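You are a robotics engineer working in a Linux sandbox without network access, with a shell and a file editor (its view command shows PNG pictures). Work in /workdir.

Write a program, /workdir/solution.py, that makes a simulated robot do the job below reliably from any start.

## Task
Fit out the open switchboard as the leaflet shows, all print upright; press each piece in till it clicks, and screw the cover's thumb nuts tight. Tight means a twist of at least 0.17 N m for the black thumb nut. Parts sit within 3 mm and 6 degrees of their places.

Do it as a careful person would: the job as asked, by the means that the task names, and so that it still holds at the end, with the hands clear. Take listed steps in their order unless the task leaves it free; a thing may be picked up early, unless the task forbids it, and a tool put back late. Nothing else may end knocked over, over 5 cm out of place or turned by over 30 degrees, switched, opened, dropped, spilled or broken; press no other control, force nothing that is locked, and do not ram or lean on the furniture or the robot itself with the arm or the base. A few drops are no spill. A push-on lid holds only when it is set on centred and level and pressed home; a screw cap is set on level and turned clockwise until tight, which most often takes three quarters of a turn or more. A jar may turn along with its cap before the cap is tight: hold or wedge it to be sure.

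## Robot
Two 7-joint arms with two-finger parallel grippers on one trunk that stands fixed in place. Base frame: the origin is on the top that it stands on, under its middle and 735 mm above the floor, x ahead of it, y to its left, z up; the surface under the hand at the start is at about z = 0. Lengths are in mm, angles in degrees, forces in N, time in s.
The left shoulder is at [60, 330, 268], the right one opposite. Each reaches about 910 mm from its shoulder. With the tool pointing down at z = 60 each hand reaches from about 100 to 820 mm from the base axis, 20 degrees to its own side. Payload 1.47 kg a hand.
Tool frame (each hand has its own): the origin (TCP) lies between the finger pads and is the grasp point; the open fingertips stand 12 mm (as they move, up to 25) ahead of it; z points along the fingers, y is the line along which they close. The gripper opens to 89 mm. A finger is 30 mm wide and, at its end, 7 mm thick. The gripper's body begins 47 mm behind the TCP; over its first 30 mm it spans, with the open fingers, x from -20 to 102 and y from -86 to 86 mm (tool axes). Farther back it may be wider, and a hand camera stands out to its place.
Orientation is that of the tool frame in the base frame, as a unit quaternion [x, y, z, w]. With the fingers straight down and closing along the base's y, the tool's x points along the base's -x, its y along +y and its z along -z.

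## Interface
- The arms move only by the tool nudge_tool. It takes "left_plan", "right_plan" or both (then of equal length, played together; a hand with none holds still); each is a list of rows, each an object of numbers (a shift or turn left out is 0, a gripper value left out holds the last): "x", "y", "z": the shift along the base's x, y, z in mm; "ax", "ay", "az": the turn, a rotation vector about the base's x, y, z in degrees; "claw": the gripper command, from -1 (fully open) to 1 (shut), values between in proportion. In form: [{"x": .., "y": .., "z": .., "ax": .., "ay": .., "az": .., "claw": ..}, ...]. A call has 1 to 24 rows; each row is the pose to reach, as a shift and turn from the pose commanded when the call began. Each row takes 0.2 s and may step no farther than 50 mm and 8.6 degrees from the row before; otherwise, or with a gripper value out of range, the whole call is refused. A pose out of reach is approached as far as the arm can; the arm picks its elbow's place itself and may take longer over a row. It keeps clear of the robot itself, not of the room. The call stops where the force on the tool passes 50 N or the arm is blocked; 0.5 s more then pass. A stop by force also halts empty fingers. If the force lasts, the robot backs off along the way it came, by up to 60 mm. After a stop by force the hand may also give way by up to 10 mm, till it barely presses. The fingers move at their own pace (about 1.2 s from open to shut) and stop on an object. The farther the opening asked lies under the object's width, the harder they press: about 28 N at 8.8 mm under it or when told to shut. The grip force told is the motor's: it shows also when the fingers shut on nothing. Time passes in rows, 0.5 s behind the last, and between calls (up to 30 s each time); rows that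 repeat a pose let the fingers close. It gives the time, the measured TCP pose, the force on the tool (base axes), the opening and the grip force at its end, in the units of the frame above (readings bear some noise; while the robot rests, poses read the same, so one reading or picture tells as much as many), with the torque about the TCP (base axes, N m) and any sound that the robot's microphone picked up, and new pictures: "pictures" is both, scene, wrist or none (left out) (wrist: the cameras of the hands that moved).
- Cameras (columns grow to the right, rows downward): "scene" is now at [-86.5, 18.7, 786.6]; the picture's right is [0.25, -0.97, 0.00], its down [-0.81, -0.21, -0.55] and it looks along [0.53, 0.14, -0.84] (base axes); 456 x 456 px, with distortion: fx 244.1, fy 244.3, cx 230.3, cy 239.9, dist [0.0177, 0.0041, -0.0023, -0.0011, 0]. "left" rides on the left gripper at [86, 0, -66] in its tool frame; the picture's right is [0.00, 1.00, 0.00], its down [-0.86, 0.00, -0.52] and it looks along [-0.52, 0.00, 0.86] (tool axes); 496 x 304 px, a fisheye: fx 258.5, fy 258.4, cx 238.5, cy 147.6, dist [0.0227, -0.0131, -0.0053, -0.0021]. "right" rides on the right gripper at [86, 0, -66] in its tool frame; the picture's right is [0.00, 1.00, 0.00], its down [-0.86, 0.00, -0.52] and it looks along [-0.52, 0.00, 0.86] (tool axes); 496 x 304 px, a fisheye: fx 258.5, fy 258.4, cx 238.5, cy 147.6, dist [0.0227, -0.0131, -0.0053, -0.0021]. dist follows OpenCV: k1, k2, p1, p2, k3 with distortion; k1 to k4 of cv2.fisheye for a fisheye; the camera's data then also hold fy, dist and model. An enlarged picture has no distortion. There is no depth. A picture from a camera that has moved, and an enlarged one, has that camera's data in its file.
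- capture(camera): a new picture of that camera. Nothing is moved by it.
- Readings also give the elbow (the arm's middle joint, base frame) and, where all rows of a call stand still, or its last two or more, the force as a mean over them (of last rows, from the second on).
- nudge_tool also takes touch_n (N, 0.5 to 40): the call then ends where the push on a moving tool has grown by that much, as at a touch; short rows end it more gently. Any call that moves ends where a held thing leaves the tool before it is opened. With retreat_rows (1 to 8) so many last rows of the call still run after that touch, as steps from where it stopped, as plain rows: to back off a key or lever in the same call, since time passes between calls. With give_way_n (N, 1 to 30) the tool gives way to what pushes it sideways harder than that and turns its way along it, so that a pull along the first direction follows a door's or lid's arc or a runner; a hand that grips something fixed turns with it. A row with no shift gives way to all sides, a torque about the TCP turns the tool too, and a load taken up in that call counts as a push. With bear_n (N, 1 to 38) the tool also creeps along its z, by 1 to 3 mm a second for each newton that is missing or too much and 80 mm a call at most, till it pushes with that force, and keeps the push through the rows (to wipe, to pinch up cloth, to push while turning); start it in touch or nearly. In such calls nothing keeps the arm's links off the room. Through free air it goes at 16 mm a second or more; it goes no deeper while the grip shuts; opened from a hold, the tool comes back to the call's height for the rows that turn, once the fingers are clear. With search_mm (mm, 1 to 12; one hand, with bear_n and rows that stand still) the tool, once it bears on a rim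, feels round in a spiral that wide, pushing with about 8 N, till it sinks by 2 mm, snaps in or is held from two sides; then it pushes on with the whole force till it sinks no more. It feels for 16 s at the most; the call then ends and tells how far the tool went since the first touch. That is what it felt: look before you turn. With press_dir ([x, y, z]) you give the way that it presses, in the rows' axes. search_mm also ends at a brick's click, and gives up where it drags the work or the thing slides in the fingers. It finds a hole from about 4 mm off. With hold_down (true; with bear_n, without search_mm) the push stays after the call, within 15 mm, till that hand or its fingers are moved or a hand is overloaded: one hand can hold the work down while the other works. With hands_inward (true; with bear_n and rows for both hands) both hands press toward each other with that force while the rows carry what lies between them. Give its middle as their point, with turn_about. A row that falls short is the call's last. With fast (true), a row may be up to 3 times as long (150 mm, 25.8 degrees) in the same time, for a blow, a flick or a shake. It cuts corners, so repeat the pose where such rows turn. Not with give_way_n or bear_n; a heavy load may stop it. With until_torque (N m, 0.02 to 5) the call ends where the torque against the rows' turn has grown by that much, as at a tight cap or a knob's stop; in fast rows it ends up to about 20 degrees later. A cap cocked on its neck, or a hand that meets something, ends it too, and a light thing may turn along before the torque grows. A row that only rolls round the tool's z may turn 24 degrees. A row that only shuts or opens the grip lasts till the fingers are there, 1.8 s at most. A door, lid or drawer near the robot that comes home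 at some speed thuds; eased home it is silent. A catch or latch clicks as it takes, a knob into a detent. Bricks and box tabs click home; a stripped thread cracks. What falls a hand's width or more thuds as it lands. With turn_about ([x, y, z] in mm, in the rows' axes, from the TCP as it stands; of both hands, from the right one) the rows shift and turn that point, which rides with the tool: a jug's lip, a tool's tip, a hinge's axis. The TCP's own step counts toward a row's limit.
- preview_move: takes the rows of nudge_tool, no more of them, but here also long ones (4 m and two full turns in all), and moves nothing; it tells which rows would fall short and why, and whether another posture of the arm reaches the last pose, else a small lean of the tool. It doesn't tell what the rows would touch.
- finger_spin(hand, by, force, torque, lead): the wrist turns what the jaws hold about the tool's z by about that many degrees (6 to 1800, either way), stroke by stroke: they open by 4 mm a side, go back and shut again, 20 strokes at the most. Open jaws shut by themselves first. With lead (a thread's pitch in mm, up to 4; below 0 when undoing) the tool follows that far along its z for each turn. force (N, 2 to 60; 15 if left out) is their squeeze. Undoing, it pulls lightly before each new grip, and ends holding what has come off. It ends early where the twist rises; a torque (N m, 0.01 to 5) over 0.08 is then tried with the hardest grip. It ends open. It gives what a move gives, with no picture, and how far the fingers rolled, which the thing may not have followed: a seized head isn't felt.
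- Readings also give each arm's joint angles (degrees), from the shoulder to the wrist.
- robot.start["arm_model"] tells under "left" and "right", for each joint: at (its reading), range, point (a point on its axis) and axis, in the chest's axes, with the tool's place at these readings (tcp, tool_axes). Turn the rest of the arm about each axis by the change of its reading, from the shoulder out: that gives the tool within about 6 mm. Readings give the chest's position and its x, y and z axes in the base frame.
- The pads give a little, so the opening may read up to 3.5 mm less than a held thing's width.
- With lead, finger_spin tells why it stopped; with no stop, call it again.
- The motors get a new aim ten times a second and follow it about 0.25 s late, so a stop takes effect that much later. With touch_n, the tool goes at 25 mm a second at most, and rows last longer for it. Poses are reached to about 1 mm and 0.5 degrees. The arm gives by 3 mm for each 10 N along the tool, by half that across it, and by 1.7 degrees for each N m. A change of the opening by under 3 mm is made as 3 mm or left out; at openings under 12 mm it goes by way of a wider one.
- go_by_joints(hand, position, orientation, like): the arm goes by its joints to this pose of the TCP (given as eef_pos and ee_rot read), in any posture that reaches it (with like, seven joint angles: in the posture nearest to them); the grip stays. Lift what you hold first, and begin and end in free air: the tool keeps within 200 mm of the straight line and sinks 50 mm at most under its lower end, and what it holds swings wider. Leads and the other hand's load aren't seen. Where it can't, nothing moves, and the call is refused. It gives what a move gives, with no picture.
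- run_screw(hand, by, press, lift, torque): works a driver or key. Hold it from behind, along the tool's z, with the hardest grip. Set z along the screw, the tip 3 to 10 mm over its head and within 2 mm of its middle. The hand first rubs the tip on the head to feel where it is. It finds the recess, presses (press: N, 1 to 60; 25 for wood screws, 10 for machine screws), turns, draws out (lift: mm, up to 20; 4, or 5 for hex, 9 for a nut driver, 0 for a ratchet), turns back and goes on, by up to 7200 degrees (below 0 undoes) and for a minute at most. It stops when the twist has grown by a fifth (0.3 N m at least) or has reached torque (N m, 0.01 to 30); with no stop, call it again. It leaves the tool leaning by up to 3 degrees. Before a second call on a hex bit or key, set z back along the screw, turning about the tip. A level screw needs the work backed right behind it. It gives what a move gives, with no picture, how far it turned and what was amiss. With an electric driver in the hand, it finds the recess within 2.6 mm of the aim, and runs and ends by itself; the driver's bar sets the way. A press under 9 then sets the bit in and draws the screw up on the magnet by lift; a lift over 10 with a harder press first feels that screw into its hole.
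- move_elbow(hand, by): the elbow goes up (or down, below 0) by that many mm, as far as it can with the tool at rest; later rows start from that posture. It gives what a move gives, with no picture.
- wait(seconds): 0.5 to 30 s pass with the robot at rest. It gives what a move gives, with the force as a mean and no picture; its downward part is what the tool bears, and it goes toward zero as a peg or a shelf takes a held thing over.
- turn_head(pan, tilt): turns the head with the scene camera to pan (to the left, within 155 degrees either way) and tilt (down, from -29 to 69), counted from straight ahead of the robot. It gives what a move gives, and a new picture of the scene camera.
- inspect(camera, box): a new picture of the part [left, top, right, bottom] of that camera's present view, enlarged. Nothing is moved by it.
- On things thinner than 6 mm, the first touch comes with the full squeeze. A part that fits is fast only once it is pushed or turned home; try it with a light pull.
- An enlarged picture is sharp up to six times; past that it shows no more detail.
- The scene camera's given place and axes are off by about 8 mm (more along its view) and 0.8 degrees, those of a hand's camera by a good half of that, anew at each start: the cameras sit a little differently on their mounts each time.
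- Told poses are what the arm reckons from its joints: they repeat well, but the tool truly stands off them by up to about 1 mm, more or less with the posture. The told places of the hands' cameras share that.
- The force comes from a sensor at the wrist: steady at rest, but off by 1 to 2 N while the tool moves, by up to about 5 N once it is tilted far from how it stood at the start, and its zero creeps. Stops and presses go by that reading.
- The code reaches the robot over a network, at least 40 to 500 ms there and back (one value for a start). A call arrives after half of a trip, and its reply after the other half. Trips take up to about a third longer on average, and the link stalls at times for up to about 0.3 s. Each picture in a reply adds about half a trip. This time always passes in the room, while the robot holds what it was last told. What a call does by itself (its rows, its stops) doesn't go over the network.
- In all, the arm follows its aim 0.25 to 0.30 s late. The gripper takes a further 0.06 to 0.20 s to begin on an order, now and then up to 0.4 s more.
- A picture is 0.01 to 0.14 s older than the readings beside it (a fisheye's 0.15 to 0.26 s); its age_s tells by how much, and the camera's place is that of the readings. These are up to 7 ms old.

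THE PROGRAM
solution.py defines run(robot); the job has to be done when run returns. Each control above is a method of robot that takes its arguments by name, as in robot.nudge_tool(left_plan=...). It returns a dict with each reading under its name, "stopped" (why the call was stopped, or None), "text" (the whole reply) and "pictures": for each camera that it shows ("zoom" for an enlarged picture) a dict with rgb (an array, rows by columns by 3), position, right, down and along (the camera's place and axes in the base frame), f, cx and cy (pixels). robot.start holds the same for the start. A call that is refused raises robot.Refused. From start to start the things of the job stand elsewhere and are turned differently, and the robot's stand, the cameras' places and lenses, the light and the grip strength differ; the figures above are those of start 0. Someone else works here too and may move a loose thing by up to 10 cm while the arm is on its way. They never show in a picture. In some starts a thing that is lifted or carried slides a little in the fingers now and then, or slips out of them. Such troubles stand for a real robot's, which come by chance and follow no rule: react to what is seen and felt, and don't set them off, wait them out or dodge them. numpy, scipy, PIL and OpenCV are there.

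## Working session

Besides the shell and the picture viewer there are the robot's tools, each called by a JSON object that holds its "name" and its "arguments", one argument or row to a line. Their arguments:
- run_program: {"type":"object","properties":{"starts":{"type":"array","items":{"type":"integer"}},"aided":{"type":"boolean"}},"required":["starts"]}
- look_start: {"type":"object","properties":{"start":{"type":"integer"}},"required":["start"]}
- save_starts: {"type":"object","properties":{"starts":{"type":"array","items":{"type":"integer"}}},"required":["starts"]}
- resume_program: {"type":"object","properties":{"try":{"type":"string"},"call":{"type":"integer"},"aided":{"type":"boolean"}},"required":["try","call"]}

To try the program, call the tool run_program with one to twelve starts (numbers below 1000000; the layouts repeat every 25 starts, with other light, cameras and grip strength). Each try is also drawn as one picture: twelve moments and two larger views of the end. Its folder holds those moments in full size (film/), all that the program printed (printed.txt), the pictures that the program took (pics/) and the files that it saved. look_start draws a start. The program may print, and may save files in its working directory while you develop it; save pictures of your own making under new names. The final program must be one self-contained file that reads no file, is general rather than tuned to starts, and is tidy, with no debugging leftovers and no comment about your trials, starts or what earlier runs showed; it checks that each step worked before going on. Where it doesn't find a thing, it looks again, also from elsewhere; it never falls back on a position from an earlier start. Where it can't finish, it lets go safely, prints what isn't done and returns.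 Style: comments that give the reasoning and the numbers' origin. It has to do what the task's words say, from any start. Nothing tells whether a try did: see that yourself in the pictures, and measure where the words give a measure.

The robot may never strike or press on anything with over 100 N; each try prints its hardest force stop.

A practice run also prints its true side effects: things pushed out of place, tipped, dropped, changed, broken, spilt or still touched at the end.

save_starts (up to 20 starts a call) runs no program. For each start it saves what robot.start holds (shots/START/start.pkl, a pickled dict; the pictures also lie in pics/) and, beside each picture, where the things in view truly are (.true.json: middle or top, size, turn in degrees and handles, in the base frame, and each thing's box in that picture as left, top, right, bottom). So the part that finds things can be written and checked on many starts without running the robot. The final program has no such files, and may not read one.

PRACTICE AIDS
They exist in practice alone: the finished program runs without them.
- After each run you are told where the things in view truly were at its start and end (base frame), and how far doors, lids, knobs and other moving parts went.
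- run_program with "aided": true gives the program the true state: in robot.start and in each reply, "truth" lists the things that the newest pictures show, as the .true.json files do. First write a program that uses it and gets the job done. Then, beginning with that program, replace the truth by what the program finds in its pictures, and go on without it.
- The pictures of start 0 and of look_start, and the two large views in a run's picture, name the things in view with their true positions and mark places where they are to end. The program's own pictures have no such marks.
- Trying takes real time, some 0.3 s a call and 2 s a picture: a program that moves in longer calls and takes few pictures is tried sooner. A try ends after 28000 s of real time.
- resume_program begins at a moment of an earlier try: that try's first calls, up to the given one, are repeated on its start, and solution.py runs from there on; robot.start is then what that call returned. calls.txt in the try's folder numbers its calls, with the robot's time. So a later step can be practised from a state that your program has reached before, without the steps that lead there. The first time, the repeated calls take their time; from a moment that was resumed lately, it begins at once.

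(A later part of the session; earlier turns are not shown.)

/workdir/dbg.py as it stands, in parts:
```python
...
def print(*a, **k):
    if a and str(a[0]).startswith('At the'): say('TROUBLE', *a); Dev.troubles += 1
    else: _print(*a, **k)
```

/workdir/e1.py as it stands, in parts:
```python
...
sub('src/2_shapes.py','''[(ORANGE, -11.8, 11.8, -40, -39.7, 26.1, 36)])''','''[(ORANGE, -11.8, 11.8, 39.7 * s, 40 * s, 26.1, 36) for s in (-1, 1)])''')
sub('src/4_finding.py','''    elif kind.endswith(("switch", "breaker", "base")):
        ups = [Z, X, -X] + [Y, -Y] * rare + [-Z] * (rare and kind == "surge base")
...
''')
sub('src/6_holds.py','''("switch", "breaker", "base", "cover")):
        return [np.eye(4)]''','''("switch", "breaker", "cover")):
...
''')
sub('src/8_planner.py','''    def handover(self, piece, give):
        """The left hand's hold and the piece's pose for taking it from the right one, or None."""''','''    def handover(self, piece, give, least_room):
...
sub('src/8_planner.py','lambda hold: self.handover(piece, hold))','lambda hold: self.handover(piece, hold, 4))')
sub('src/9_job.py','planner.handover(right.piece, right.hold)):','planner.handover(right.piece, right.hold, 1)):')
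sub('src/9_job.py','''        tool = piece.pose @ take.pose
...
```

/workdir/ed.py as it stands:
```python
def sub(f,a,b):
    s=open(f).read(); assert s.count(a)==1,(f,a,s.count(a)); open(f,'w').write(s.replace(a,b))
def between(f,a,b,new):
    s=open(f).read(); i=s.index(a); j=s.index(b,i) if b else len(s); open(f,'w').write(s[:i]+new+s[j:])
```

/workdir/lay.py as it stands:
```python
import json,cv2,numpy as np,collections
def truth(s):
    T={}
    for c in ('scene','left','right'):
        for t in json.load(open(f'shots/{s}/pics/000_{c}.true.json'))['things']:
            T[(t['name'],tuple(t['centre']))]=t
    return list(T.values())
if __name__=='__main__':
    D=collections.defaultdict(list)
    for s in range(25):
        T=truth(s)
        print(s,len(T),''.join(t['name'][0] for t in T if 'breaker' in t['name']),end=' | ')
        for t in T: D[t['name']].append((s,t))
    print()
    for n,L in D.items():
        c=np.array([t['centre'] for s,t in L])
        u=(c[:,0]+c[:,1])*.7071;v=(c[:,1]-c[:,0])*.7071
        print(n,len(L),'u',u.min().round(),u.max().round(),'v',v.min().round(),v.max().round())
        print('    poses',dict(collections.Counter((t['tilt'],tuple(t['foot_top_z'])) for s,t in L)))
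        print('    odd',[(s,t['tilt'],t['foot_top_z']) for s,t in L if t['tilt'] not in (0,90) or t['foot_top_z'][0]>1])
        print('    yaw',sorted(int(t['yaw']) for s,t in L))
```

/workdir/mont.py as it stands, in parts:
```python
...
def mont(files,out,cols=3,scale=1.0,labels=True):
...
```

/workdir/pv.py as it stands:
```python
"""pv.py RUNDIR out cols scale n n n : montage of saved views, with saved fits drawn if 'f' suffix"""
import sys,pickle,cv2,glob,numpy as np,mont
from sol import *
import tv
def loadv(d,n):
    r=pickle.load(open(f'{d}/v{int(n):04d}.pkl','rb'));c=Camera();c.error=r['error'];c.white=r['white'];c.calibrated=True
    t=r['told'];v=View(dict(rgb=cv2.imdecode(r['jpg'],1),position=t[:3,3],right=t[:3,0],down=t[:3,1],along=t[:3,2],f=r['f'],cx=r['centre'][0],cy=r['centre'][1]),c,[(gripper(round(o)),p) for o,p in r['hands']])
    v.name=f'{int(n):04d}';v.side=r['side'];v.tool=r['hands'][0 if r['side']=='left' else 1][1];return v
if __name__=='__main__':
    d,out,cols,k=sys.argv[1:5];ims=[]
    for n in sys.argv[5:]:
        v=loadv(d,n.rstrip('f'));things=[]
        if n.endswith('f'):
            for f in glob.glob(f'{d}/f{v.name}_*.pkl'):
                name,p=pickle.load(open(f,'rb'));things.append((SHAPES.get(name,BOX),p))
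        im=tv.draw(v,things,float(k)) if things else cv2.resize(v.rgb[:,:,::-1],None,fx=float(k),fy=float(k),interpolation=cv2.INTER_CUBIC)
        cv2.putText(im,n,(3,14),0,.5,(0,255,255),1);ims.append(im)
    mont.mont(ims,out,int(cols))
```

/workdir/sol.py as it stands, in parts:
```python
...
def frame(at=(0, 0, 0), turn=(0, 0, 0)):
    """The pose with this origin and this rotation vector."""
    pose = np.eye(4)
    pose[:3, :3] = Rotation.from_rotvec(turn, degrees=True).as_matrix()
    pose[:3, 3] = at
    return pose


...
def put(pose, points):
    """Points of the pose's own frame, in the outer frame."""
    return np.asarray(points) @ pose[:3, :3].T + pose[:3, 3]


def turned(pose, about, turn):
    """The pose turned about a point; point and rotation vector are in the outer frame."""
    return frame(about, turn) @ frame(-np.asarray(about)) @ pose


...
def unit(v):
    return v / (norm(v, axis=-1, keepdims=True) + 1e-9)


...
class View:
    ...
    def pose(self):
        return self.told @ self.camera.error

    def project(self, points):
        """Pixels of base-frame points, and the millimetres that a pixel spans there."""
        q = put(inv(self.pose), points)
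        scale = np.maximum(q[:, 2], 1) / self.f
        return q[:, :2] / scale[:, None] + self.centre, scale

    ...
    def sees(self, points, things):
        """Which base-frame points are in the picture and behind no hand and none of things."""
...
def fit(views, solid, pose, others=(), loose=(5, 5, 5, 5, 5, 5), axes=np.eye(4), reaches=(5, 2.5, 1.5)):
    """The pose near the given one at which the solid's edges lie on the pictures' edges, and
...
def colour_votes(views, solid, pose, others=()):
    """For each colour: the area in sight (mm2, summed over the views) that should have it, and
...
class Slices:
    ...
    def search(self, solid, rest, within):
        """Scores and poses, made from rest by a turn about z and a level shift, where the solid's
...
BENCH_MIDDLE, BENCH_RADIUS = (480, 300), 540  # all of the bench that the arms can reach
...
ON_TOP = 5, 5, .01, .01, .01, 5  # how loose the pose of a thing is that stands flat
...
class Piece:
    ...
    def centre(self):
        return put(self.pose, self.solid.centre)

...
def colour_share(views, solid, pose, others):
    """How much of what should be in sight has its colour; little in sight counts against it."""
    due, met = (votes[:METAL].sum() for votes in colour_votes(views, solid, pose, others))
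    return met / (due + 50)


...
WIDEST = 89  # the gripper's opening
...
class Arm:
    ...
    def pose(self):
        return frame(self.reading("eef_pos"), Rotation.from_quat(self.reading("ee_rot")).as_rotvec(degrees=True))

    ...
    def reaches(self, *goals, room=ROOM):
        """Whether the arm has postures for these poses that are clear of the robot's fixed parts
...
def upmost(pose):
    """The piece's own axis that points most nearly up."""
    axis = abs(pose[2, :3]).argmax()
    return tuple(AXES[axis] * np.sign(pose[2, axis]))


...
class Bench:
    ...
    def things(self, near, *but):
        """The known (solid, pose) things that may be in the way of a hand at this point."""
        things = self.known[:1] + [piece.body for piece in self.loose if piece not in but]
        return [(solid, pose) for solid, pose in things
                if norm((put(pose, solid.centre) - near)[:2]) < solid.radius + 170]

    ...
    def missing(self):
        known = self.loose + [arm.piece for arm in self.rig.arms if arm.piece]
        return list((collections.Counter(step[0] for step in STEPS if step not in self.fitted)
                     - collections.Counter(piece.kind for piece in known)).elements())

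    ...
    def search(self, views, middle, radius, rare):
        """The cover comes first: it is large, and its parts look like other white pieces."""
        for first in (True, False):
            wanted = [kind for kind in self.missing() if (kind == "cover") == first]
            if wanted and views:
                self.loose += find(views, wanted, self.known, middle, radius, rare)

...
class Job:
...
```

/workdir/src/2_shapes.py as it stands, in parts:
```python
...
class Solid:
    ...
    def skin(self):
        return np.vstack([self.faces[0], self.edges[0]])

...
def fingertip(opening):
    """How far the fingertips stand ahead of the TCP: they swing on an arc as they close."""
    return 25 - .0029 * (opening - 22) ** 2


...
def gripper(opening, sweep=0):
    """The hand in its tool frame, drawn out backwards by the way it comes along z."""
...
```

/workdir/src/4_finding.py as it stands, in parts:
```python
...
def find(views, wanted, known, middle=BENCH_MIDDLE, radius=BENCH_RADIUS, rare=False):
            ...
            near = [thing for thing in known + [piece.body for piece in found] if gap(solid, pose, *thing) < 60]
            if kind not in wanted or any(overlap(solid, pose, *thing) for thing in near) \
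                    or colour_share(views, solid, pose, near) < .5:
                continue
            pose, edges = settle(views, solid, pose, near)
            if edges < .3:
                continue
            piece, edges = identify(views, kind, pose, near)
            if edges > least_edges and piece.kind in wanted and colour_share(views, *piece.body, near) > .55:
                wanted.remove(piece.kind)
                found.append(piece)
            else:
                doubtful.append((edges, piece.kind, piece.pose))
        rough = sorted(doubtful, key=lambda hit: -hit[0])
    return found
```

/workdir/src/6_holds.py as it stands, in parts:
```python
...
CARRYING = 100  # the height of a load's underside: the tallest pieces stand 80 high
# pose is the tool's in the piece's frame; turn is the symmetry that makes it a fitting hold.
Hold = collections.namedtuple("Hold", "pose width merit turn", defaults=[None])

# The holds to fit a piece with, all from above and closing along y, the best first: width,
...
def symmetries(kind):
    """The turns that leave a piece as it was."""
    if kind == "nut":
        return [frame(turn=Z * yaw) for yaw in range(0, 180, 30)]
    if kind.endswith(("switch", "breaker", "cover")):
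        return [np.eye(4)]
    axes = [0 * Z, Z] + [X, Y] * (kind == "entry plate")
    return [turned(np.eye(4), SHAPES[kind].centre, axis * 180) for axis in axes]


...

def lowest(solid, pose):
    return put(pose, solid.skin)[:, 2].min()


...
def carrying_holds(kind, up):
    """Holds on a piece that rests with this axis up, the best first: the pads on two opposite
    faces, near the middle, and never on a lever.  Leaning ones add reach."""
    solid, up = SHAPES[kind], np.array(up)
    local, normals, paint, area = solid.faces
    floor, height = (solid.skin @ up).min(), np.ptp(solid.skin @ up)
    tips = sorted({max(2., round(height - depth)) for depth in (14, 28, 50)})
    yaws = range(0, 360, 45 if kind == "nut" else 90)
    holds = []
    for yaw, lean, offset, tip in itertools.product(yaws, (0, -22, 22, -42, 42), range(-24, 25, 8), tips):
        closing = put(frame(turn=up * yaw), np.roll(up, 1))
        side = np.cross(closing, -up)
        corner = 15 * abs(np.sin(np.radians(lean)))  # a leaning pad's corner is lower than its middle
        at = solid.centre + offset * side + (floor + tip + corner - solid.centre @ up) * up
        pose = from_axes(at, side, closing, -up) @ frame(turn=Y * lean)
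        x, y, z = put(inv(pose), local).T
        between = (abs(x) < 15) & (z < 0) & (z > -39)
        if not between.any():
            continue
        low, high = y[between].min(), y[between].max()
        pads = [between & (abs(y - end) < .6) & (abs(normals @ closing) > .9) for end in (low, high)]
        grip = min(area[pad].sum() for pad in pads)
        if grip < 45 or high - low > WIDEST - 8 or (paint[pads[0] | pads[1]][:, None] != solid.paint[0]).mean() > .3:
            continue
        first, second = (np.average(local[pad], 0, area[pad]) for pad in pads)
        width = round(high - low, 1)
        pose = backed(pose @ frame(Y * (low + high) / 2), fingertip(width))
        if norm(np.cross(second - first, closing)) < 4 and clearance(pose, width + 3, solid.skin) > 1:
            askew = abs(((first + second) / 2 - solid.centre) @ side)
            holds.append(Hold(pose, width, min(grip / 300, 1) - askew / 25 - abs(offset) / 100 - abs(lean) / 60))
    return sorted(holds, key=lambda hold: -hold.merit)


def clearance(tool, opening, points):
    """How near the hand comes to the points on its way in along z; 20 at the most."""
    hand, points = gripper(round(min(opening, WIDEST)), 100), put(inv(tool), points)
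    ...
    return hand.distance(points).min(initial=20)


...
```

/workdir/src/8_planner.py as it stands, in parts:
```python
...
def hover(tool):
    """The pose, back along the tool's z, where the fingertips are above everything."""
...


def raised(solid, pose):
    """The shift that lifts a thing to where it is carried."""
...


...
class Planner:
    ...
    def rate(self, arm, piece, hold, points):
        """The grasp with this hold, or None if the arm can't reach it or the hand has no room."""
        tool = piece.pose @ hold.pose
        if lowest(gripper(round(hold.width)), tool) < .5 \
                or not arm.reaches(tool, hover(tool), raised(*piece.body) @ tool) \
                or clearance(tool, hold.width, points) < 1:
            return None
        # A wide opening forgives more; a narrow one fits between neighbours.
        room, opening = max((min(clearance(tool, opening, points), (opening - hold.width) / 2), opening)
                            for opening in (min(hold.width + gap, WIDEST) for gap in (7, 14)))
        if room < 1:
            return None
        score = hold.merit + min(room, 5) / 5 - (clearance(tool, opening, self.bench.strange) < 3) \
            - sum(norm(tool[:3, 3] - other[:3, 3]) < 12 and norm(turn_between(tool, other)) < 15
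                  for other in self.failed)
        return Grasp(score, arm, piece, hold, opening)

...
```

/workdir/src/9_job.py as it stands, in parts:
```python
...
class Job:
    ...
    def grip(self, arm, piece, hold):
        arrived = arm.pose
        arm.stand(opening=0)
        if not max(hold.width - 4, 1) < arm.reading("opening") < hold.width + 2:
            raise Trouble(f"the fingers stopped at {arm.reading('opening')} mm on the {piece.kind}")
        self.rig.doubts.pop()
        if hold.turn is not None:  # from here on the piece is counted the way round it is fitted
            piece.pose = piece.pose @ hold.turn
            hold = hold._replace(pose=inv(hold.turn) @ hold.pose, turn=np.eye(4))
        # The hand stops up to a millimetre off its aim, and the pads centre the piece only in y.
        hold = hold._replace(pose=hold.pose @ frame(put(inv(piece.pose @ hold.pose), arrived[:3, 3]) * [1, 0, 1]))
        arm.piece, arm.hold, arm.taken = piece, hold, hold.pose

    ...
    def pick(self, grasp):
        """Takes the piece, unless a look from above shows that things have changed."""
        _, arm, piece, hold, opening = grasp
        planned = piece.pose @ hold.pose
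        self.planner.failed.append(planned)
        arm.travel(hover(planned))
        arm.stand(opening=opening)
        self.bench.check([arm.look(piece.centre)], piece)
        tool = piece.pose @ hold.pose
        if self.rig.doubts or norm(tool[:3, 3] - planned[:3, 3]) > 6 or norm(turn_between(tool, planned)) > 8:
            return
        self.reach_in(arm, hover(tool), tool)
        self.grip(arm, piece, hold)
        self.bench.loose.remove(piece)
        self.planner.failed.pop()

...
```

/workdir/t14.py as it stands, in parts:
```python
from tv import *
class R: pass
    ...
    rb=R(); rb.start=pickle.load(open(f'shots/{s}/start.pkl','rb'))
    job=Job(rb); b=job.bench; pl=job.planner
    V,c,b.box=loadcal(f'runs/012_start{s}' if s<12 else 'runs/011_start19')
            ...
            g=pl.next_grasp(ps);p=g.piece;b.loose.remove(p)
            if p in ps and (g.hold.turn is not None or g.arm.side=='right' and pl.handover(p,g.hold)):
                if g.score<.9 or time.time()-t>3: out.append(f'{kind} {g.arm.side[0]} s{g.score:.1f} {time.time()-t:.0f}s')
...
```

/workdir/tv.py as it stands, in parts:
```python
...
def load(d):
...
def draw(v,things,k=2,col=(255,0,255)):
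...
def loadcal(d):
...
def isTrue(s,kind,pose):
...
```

```bash
cd /workdir
cat > lay2.py <<'E'
from tv import *
from pv import loadv
class R: pass
def rundir(L): return f'runs/012_start{L}' if L<12 else 'runs/011_start19' if L==19 else f'runs/025_start{L+25}'
def survey(L):
    rb=R(); d=rundir(L)
    rb.start=pickle.load(open(f'shots/{L}/start.pkl','rb'))
    job=Job(rb); b=job.bench
    if '025' in d:
        st=pickle.load(open(sorted(glob.glob(d+'/s0*.pkl'))[0],'rb')); b.box=st['box']
        V=[loadv(d,int(f[-8:-4])) for f in sorted(glob.glob(d+'/v0*.pkl'))][:12]
        for v in V:
            c=st['cams'][0 if v.side=='left' else 1]; v.camera.error=c['error']; v.camera.white=c['white']
        b.loose=[Piece(*t[:3]) for t in st['loose']]
    else: V,c,b.box=loadcal(d)
    return job,V
def false(L,b): return [(p.kind,p.centre.round()) for p in b.loose if p.kind not in('nut','blank') and not isTrue(L,p.kind,p.pose)]
E
cat > t6b.py <<'E'
from lay2 import *
for s in map(int,sys.argv[1:]):
    job,V=survey(s); b=job.bench; b.loose=[]
    t=time.time();b.search(V,BENCH_MIDDLE,BENCH_RADIUS,False)
    print(s,f'{time.time()-t:.0f}s missing',b.missing(),'false',false(s,b),flush=True)
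    pickle.dump([(p.kind,p.pose) for p in b.loose],open(f'v/found{s}.pkl','wb'))
E
python3 - <<'E'
from lay2 import *
for L in list(range(12,19))+list(range(20,25)):
    job,V=survey(L); b=job.bench
    print(L,false(L,b),[(p.kind,p.centre.round().astype(int).tolist(),round(p.lead,2)) for p in b.loose if p.kind in('nut','blank')],[(p.kind,round(p.lead,2)) for p in b.loose if p.lead<.3 and p.kind.endswith(('switch','breaker','cover'))])
    pickle.dump([(p.kind,p.pose) for p in b.loose],open(f'v/found{L}.pkl','wb'))
E
sed -i 's/^from tv import \*/from lay2 import */; /^class R/d; /rb=R()/d; /V,c,b.box=loadcal/d; s/    job=Job(rb); b=job.bench; pl=job.planner/    job,V=survey(s); b=job.bench; pl=job.planner/; s/pl.handover(p,g.hold)/pl.handover(p,g.hold,1)/' t14.py
(python3 t14.py 12 13 14 15 16 17 > /tmp/a.txt &  python3 t14.py 18 20 21 22 23 24 > /tmp/b.txt; wait); cat /tmp/a.txt /tmp/b.txt | sed -e 's/\. / /g; s/\.\]/]/g; s/ [0-3]s;/;/g'
```

```text
12 [] [('nut', [693, 255, 8], 1), ('blank', [417, 444, 9], np.float64(0.06)), ('blank', [195, 136, 9], np.float64(0.07)), ('nut', [354, 382, 8], 1)] []
13 [] [('nut', [359, 216, 8], 1), ('nut', [669, 267, 8], 1), ('blank', [593, 238, 9], np.float64(0.06)), ('blank', [208, 78, 9], np.float64(0.07))] []
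14 [] [('nut', [781, 311, 9], 1), ('blank', [407, 24, 9], np.float64(0.08)), ('blank', [249, 324, 9], np.float64(0.09)), ('nut', [692, 393, 8], 1)] [('leakage switch', np.float64(0.11))]
15 [] [('nut', [664, 512, 9], 1), ('blank', [277, 260, 8], np.float64(0.05)), ('blank', [479, 179, 9], np.float64(0.1)), ('nut', [412, 435, 9], 1)] [('leakage switch', np.float64(0.15))]
16 [] [('nut', [329, 386, 8], 1), ('blank', [301, -73, 9], np.float64(0.06)), ('nut', [709, 418, 8], 1), ('blank', [850, 473, 9], np.float64(0.09))] []
17 [] [('nut', [617, 301, 8], 1), ('blank', [605, 198, 8], np.float64(0.08)), ('nut', [519, 192, 8], 1), ('blank', [152, 239, 9], np.float64(0.07))] []
18 [] [('nut', [627, 221, 9], 1), ('nut', [731, 426, 9], 1), ('blank', [709, 367, 9], np.float64(0.06)), ('blank', [131, 171, 9], np.float64(0.07))] []
20 [] [('blank', [286, -100, 12], np.float64(0.07)), ('nut', [636, 277, 8], 1), ('nut', [675, 341, 8], 1), ('blank', [622, 164, 9], np.float64(0.08))] []
21 [] [('blank', [344, -93, 9], np.float64(0.07)), ('nut', [671, 278, 8], 1), ('nut', [663, 347, 8], 1), ('blank', [545, 117, 8], np.float64(0.09))] []
22 [] [('nut', [584, 172, 8], 1), ('blank', [533, 135, 9], np.float64(0.07)), ('nut', [689, 389, 8], 1), ('blank', [149, 126, 8], np.float64(0.07))] [('leakage switch', np.float64(0.3))]
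23 [] [('nut', [622, 297, 8], 1), ('nut', [697, 252, 8], 1), ('blank', [649, 180, 8], np.float64(0.05)), ('blank', [235, 145, 9], np.float64(0.09))] []
24 [] [('nut', [650, 284, 8], 1), ('blank', [369, 426, 9], np.float64(0.06)), ('blank', [198, 51, 9], np.float64(0.1)), ('nut', [657, 490, 8], 1)] []
== 12 17s MOVE blue bar l s1.3 [637 125]->[365  53]; main switch r s0.8; MOVE blank l s0.2 [417 444]->[384  84] 4s
== 13 5s MOVE green bar l s0.8 [360 389]->[307 149]; MOVE green breaker r s2.0 [267 238]->[348  48]; MOVE yellow breaker r s1.9 [314 291]->[372  84]; MOVE blank l s2.0 [593 238]->[384  84] 1s
== 14 4s MOVE blue bar l s0.3 [599 158]->[264  59]; MOVE green bar l s1.3 [658 272]->[264  59]; MOVE nut l s1.0 [781 311]->[360  96] 2s
== 15 7s MOVE blue bar l s1.3 [604 214]->[372 -37]; MOVE green bar l s1.3 [673 302]->[372 -37]; MOVE entry plate l s1.5 [777 375]->[372 -48]; MOVE green breaker l s1.5 [304 362]->[348  48]; MOVE blank l s0.7 [479 179]->[384  84] 2s
== 16 6s MOVE blue bar l s1.2 [635 250]->[288  35]; green bar r s0.8; main switch r s0.5; MOVE green breaker r s2.0 [290 189]->[312  84]; MOVE blue breaker l s2.0 [435 165]->[372  84]; MOVE nut l s1.1 [329 386]->[372  84]; MOVE blank l s0.9 [850 473]->[372  72] 1s
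== 17 4s MOVE blue bar l s1.3 [656 278]->[329 185]; cartridge r s0.6; MOVE green breaker r s2.0 [229 264]->[312  36]; MOVE yellow breaker r s2.0 [303 283]->[372  84]; MOVE blank l s2.0 [605 198]->[384  84] 1s
== 18 17s MOVE blank for green bar l s1.2 [709 367]->[ 276 -132] 5s; MOVE entry plate for green bar l s1.5 [760 273]->[324  48]; MOVE nut for green bar l s1.5 [627 221]->[408 192]; TROUBLE there is no room to take the green bar [663 305   5]; MOVE green breaker l s2.0 [488 159]->[408   0] 1s
== 20 9s MOVE blue bar l s1.3 [585 227]->[312  -1]; MOVE green bar l s0.7 [697 230]->[245 149]; MOVE entry plate l s0.5 [441 364]->[348  24] 3s
== 21 15s MOVE blue breaker for blue bar l s1.9 [412 159]->[396  60] 5s; MOVE blue breaker for blue bar l s1.9 [490  81]->[ 264 -144]; MOVE blank for blue bar l s2.0 [545 117]->[336 -24]; MOVE yellow breaker for blue bar l s2.0 [386 132]->[516  84]; MOVE yellow breaker for blue bar l s2.0 [516  84]->[396 144]; TROUBLE there is no room to take the green bar [561 211   6]; MOVE entry plate l s1.5 [777 305]->[588 168]; MOVE yellow breaker r s2.0 [251 306]->[372  84] 0s
== 22 5s MOVE blue bar l s1.3 [760 300]->[360  83]; green bar r s0.2; MOVE surge base r s2.0 [227 207]->[360  48]; MOVE cartridge l s2.0 [649 261]->[335  48]; MOVE green breaker r s1.9 [317 303]->[360  48]; MOVE blue breaker l s1.5 [430 195]->[372  84] 0s
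== 23 8s MOVE green bar l s0.2 [469 153]->[264  95]; TROUBLE there is no room to take the entry plate [641 440  21]; MOVE green breaker l s1.6 [390 240]->[336  48]; MOVE yellow breaker r s2.0 [301 220]->[372  84]; MOVE blank l s1.0 [649 180]->[384  84] 2s
== 24 5s MOVE entry plate l s0.9 [848 350]->[324 -96]; MOVE surge base r s1.9 [224 193]->[372  36]; cartridge r s0.3; MOVE green breaker r s2.0 [289 221]->[372  36]; MOVE blank l s1.0 [369 426]->[420  84] 1s
```

```bash
cd /workdir && cat > t22.py <<'E'
from lay2 import *
# top-down plots of trouble spots
cases=[(11,'blue bar',None),(11,'blank',(614,542)),(5,'nut',(335,352)),(18,'green bar',None),(21,'blue bar',None),(21,'green bar',None),(23,'entry plate',None),(23,'green bar',None),(12,'blank',(417,444)),(14,'blue bar',None),(20,'entry plate',None),(22,'green bar',None)]
ims=[]
for L,kind,at in cases:
    job,V=survey(L); b=job.bench; b.loose=[Piece(k,p) for k,p in pickle.load(open(f'v/found{L}.pkl','rb'))]
    p=min((q for q in b.loose if q.kind==kind),key=lambda q:norm(q.centre[:2]-at) if at else 0)
    v=max(V,key=lambda v:v.sees(put(p.pose,p.solid.skin[::7]),b.things(p.centre,p)).mean()+.3*unit(v.pose[:3,3]-p.centre)[2])
    c=v.project([p.centre])[0][0]; r=int(110/v.project([p.centre])[1][0])
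    im=cv2.getRectSubPix(v.rgb[:,:,::-1].copy(),(2*r,2*r),tuple(map(float,c))); im=cv2.resize(im,(330,330),interpolation=cv2.INTER_CUBIC); cv2.putText(im,f'{L} {kind}',(3,14),0,.5,(0,255,255),1); ims.append(im)
    print(L,kind,put(inv(b.box),p.centre),(inv(b.box)@p.pose)[:3,0])
mont.mont(ims,'v/a.png',4)
E
python3 t22.py
```

```text
11 blue bar [-142.67 -117.14    5.5 ] [-0.91 -0.4   0.  ]
11 blank [198.17  51.35   8.5 ] [ 0.  0. -1.]
5 nut [-133.43  112.56    8.5 ] [-0.05  1.   -0.  ]
18 green bar [  64.66 -152.62    5.5 ] [ 0.01  1.   -0.  ]
21 blue bar [-156.37 -126.21    5.5 ] [ 0.2  -0.98 -0.  ]
21 green bar [ -72.51 -148.53    5.5 ] [-0.28  0.96  0.  ]
23 entry plate [144.05 -42.07  21.15] [ 0.02 -1.    0.  ]
23 green bar [-180.73 -122.      5.5 ] [-0.51  0.86 -0.  ]
12 blank [ -9.72 120.38   8.5 ] [-0.  0.  1.]
14 blue bar [ -83.7  -213.18    5.5 ] [-0.06 -1.    0.  ]
20 entry plate [-51.15  45.37  21.15] [-0.99  0.14  0.  ]
22 green bar [-247.14  183.95    5.5 ] [-0.42  0.91  0.  ]
```

View /workdir/v/a.png

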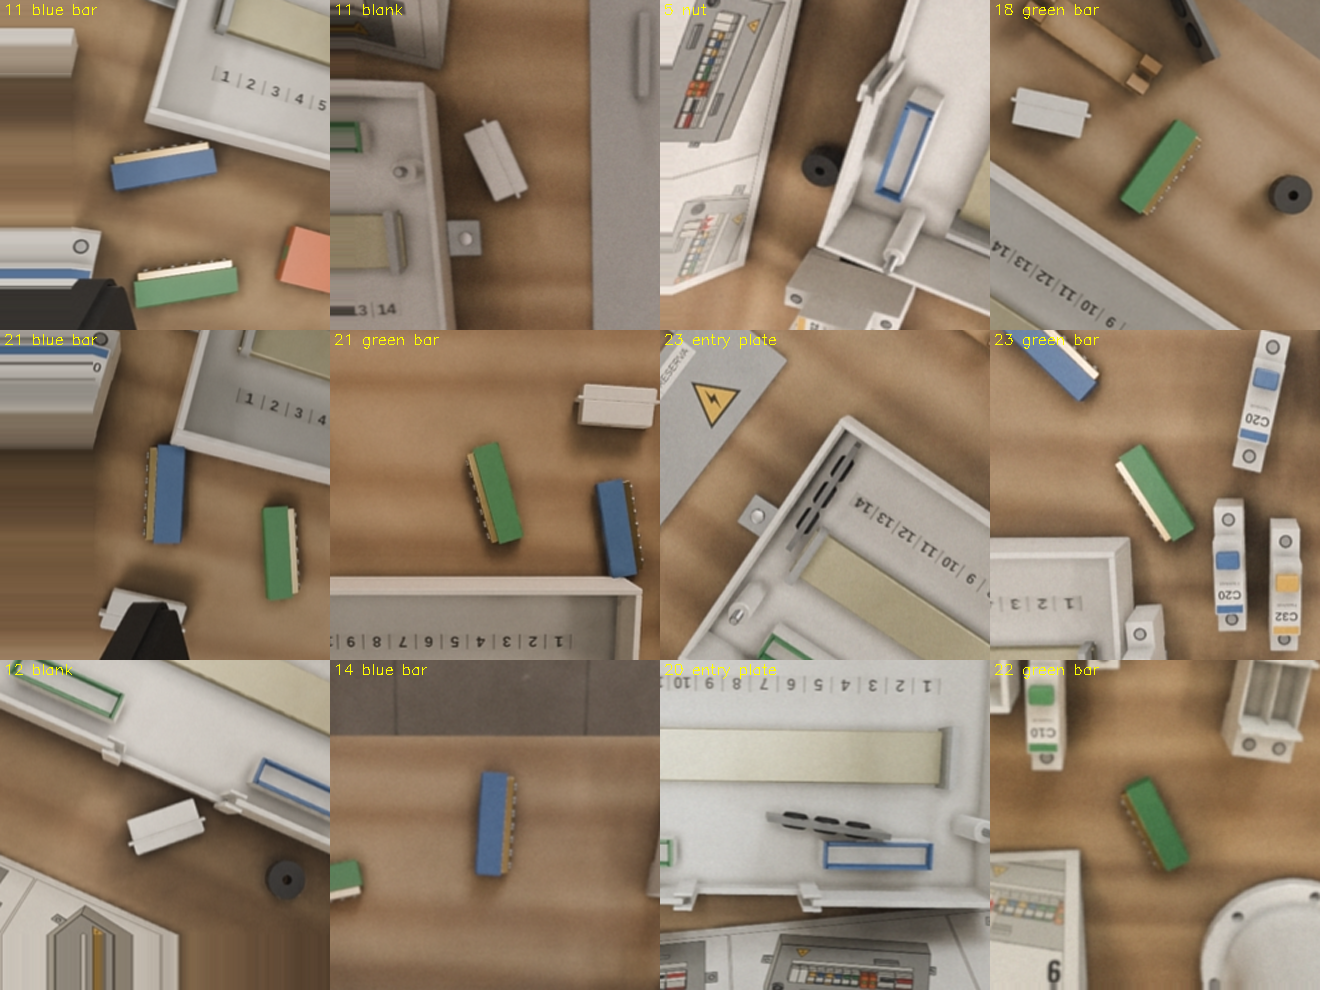

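```bash
cd /workdir && cat > t23.py <<'E'
from lay2 import *
ims=[]
for L in (6,9):
    job,V=survey(L); b=job.bench; b.loose=[Piece(k,p) for k,p in pickle.load(open(f'v/found{L}.pkl','rb'))]
    p=next(q for q in b.loose if q.kind=='blue bar'); print(p.centre,upmost(p.pose),[t for t in truth(L) if 'blue n' in t['name']][0]['centre'])
    print(fit(V,*p.body,loose=ON_TOP,reaches=(1.5,))[1],colour_share(V,*p.body,[]),colour_votes(V,*p.body))
    for v in V:
        if v.sees(put(p.pose,p.solid.skin[::7]),[]).mean()>.2:
            im=draw(v,[p.body],1.2); cv2.putText(im,f'{L} {v.name}',(3,14),0,.5,(0,255,255),1); ims.append(im)
mont.mont(ims,'v/a.png',2)
E
python3 t23.py
```

```text
[ 112.53 -185.2     5.84] (np.float64(-0.0), np.float64(-0.0), np.float64(-1.0)) [570.0, 140.0, 11.0]
0.7018463673833242 0.9035212340338135 (array([  0.  ,   0.  ,   0.  ,   0.  ,   0.  ,   0.  ,   0.  , 688.39,   0.  ,   0.  ,   0.  ]), array([  0.  ,   0.  ,   0.  ,   0.  ,   0.  ,   0.  ,   0.  , 667.15,   0.  ,   0.  ,   0.  ]))
[ 114.18 -184.35    5.85] (np.float64(-0.0), np.float64(-0.0), np.float64(-1.0)) [559.0, 107.0, 5.0]
0.707947634798741 0.8930514418668918 (array([  0.  ,   0.  ,   0.  ,   0.  ,   0.  ,   0.  ,   0.  , 677.79,   0.  ,   0.  ,   0.  ]), array([  0.  ,   0.  ,   0.  ,   0.  ,   0.  ,   0.  ,   0.  , 649.95,   0.  ,   0.  ,   0.  ]))
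```

View /workdir/v/a.png

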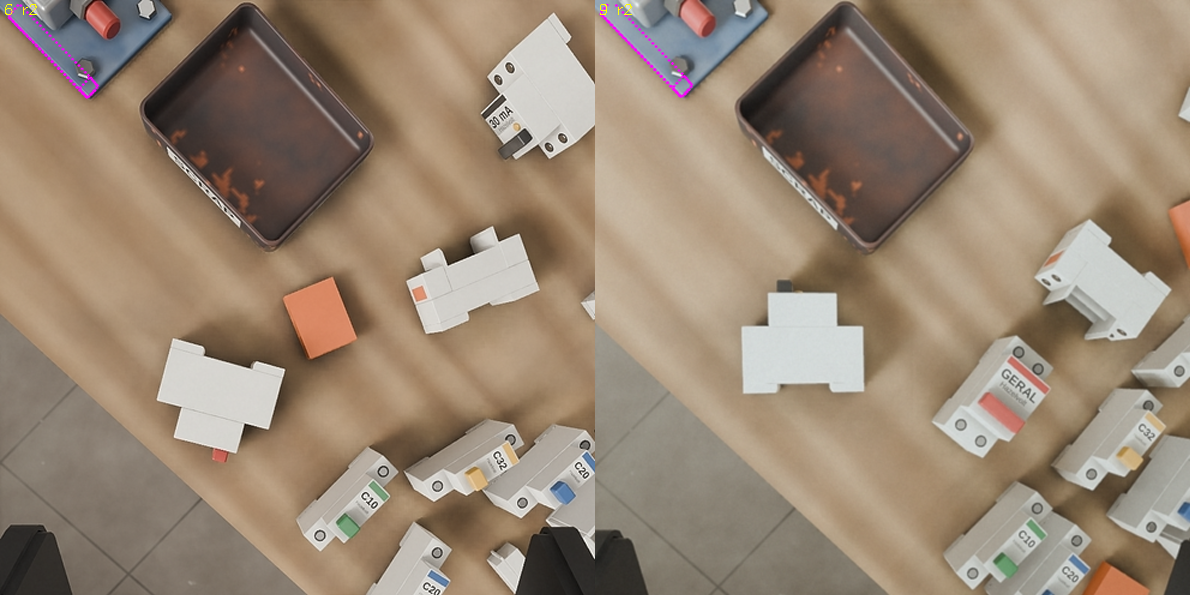

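```bash
cd /workdir && cat > e2.py <<'E'
from ed import *
f='src/6_holds.py'
sub(f,'''# pose is the tool's in the piece's frame; turn is the symmetry that makes it a fitting hold.
Hold = collections.namedtuple("Hold", "pose width merit turn", defaults=[None])
''','''# pose is the tool's in the piece's frame; turn is the symmetry that makes it a fitting hold;
# roll is by how much the hand leans towards one finger as it comes in.
Hold = collections.namedtuple("Hold", "pose width merit turn roll", defaults=[None, 0])
''')
sub(f,'range(0, 180, 30)]','range(0, 180, 15)]')
sub(f,'''def lowest(solid, pose):''','''def approach(piece, hold):
    """The tool's pose for taking this hold.  After a roll the pads turn the piece as they close."""
    return piece.pose @ turned(hold.pose, put(hold.pose, Z * (fingertip(hold.width) - 4)), hold.pose[:3, 0] * hold.roll)


def lowest(solid, pose):''')
sub(f,'''    faces, near the middle, and never on a lever.  Leaning ones add reach."""''','''    faces, near the middle, and never on a lever.  Leaning ones add reach, and rolled ones get
    at a piece beside a wall."""''')
sub(f,'for depth in (14, 28, 50)})','for depth in (7, 14, 28, 50)})')
sub(f,'''        if grip < 45 or high - low > WIDEST - 8 or (paint[pads[0] | pads[1]][:, None] != solid.paint[0]).mean() > .3:
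''','''        on_lever = ~np.isin(paint[pads[0] | pads[1]], (solid.paint[0], METAL))
        if grip < 45 or high - low > WIDEST - 8 or on_lever.mean() > .3:
''')
sub(f,'''            holds.append(Hold(pose, width, min(grip / 300, 1) - askew / 25 - abs(offset) / 100 - abs(lean) / 60))
''','''            merit = min(grip / 300, 1) - askew / 25 - abs(offset) / 100 - abs(lean) / 60
            rolls = (0, -12, 12, -24, 24) if width < 50 and tip == tips[-1] and not lean else (0,)
            holds += [Hold(pose, width, merit - abs(roll) / 40, roll=roll) for roll in rolls]
''')
f='src/8_planner.py'
between(f,'''        tool = piece.pose @ hold.pose
        if lowest(''','''        if room < 1:''','''        tool = approach(piece, hold)
        if lowest(gripper(round(hold.width)), tool) < .5 or clearance(tool, hold.width, points) < 1 \\
                or not arm.reaches(tool, hover(tool), raised(*piece.body) @ tool):
            return None
        # A wide opening forgives more; a narrow one fits between neighbours.
        play = [(gap / 2 - abs(hold.roll) / 15, hold.width + gap) for gap in (7, min(14, WIDEST - hold.width))]
        room, opening = max((min(clearance(tool, opening, points), side), opening) for side, opening in play)
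''')
f='src/9_job.py'
sub(f,'''        planned = piece.pose @ hold.pose
''','''        planned = approach(piece, hold)
''')
sub(f,'''        tool = piece.pose @ hold.pose
        if self.rig.doubts or''','''        tool = approach(piece, hold)
        if self.rig.doubts or''')
sub(f,'''        hold = hold._replace(pose=hold.pose @ frame(put(inv(piece.pose @ hold.pose), arrived[:3, 3]) * [1, 0, 1]))
''','''        miss = put(inv(approach(piece, hold)), arrived[:3, 3]) * [1, 0, 1]
        hold = hold._replace(pose=hold.pose @ frame(miss), roll=0)
''')
f='src/4_finding.py'
sub(f,'''            if edges > least_edges and piece.kind in wanted and''','''            # The edge of some other thing can pass for a piece in one view, but hardly in two.
            edges -= .2 * (sum(view.sees(put(pose, solid.skin[::11]), near).mean() > .5 for view in views) < 2)
            if edges > least_edges and piece.kind in wanted and''')
E
python3 e2.py; ./build.sh; (python3 t6b.py 0 1 2 3 4 5 6 > /tmp/a.txt &  python3 t6b.py 7 8 9 10 11 19 > /tmp/b.txt; wait); cat /tmp/a.txt /tmp/b.txt; (python3 t14.py 0 4 5 6 9 11 > /tmp/a.txt &  python3 t14.py 12 14 18 20 21 23 > /tmp/b.txt; wait); cat /tmp/a.txt /tmp/b.txt | sed -e 's/\. / /g; s/\.\]/]/g; s/ [0-3]s;/;/g'
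```

```text
0 21s missing [] false []
1 40s missing [] false []
2 15s missing [] false []
3 24s missing [] false []
4 19s missing [] false []
5 18s missing [] false []
6 17s missing [] false []
7 20s missing [] false []
8 39s missing [] false []
9 19s missing ['entry plate'] false []
10 21s missing [] false []
11 28s missing [] false []
19 28s missing [] false []
== 0 25s green bar r s0.3; cartridge r s0.4; MOVE green breaker r s2.0 [292 224]->[336  60]; MOVE blue breaker l s1.6 [379 240]->[372  84]; MOVE yellow breaker r s1.9 [312 314]->[372  84]; MOVE nut l s1.0 [820 368]->[372  84] 4s; MOVE blank l s1.2 [714 389]->[384  84] 3s
== 4 8s MOVE blue bar l s1.6 [615 151]->[312 -85]; MOVE green bar l s1.6 [671 252]->[312 -85]; MOVE blank l s0.3 [839 380]->[372  84] 2s
== 5 17s MOVE green bar l s1.3 [644 342]->[ 288 -109]; MOVE cartridge l s2.0 [665 279]->[347  36]; MOVE green breaker r s2.0 [280 218]->[384  36]; MOVE yellow breaker r s2.0 [308 259]->[372  84]; MOVE nut l s0.8 [335 352]->[372  84]; MOVE blank l s1.6 [709 434]->[384  84] 3s
== 6 10s MOVE green bar l s1.3 [565 222]->[348  71]; cartridge r s0.6; MOVE green breaker r s2.0 [263 251]->[312  96]; MOVE yellow breaker r s1.7 [306 335]->[372  84]; MOVE blank l s1.4 [629 547]->[384  84] 3s
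== 12 25s MOVE blue bar l s1.3 [637 125]->[365  53]; blank r s2.0 4s; MOVE blank l s0.4 [417 444]->[384  84] 7s
== 14 8s MOVE blue bar l s1.6 [599 158]->[264  59]; MOVE green bar l s1.6 [658 272]->[264  59]; MOVE nut l s1.0 [781 311]->[360  96] 3s
== 18 7s MOVE green bar l s1.6 [663 305]->[ 264 -121]; MOVE green breaker l s2.0 [488 159]->[408   0]; MOVE blank l s1.2 [709 367]->[396 108] 3s
== 20 20s MOVE blue bar l s1.6 [585 227]->[355  31] 6s; blue bar r s0.8; MOVE green bar l s0.6 [697 230]->[355  31] 6s; green bar r s0.8; MOVE entry plate l s0.5 [441 364]->[348  24] 4s
== 21 7s MOVE blue bar l s1.6 [486 167]->[ 264 -133]; MOVE green bar l s1.6 [561 211]->[ 264 -133]; MOVE entry plate l s1.5 [777 305]->[ 264 -144]; MOVE yellow breaker r s2.0 [251 306]->[372  84] 1s
== 23 9s green bar r s0.4; TROUBLE there is no room to take the entry plate [641 440  21]; MOVE green breaker l s1.6 [390 240]->[336  48]; MOVE yellow breaker r s2.0 [301 220]->[372  84]; MOVE blank l s1.7 [649 180]->[384  84] 2sTraceback (most recent call last):
  File "/workdir/t14.py", line 12, in <module>
    g=pl.next_grasp(ps);p=g.piece;b.loose.remove(p)
  File "/workdir/sol.py", line 1464, in next_grasp
    raise Trouble(f"there is no room to take the {pieces[0].kind}")
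                                                  ~~~~~~^^^
IndexError: list index out of range
```

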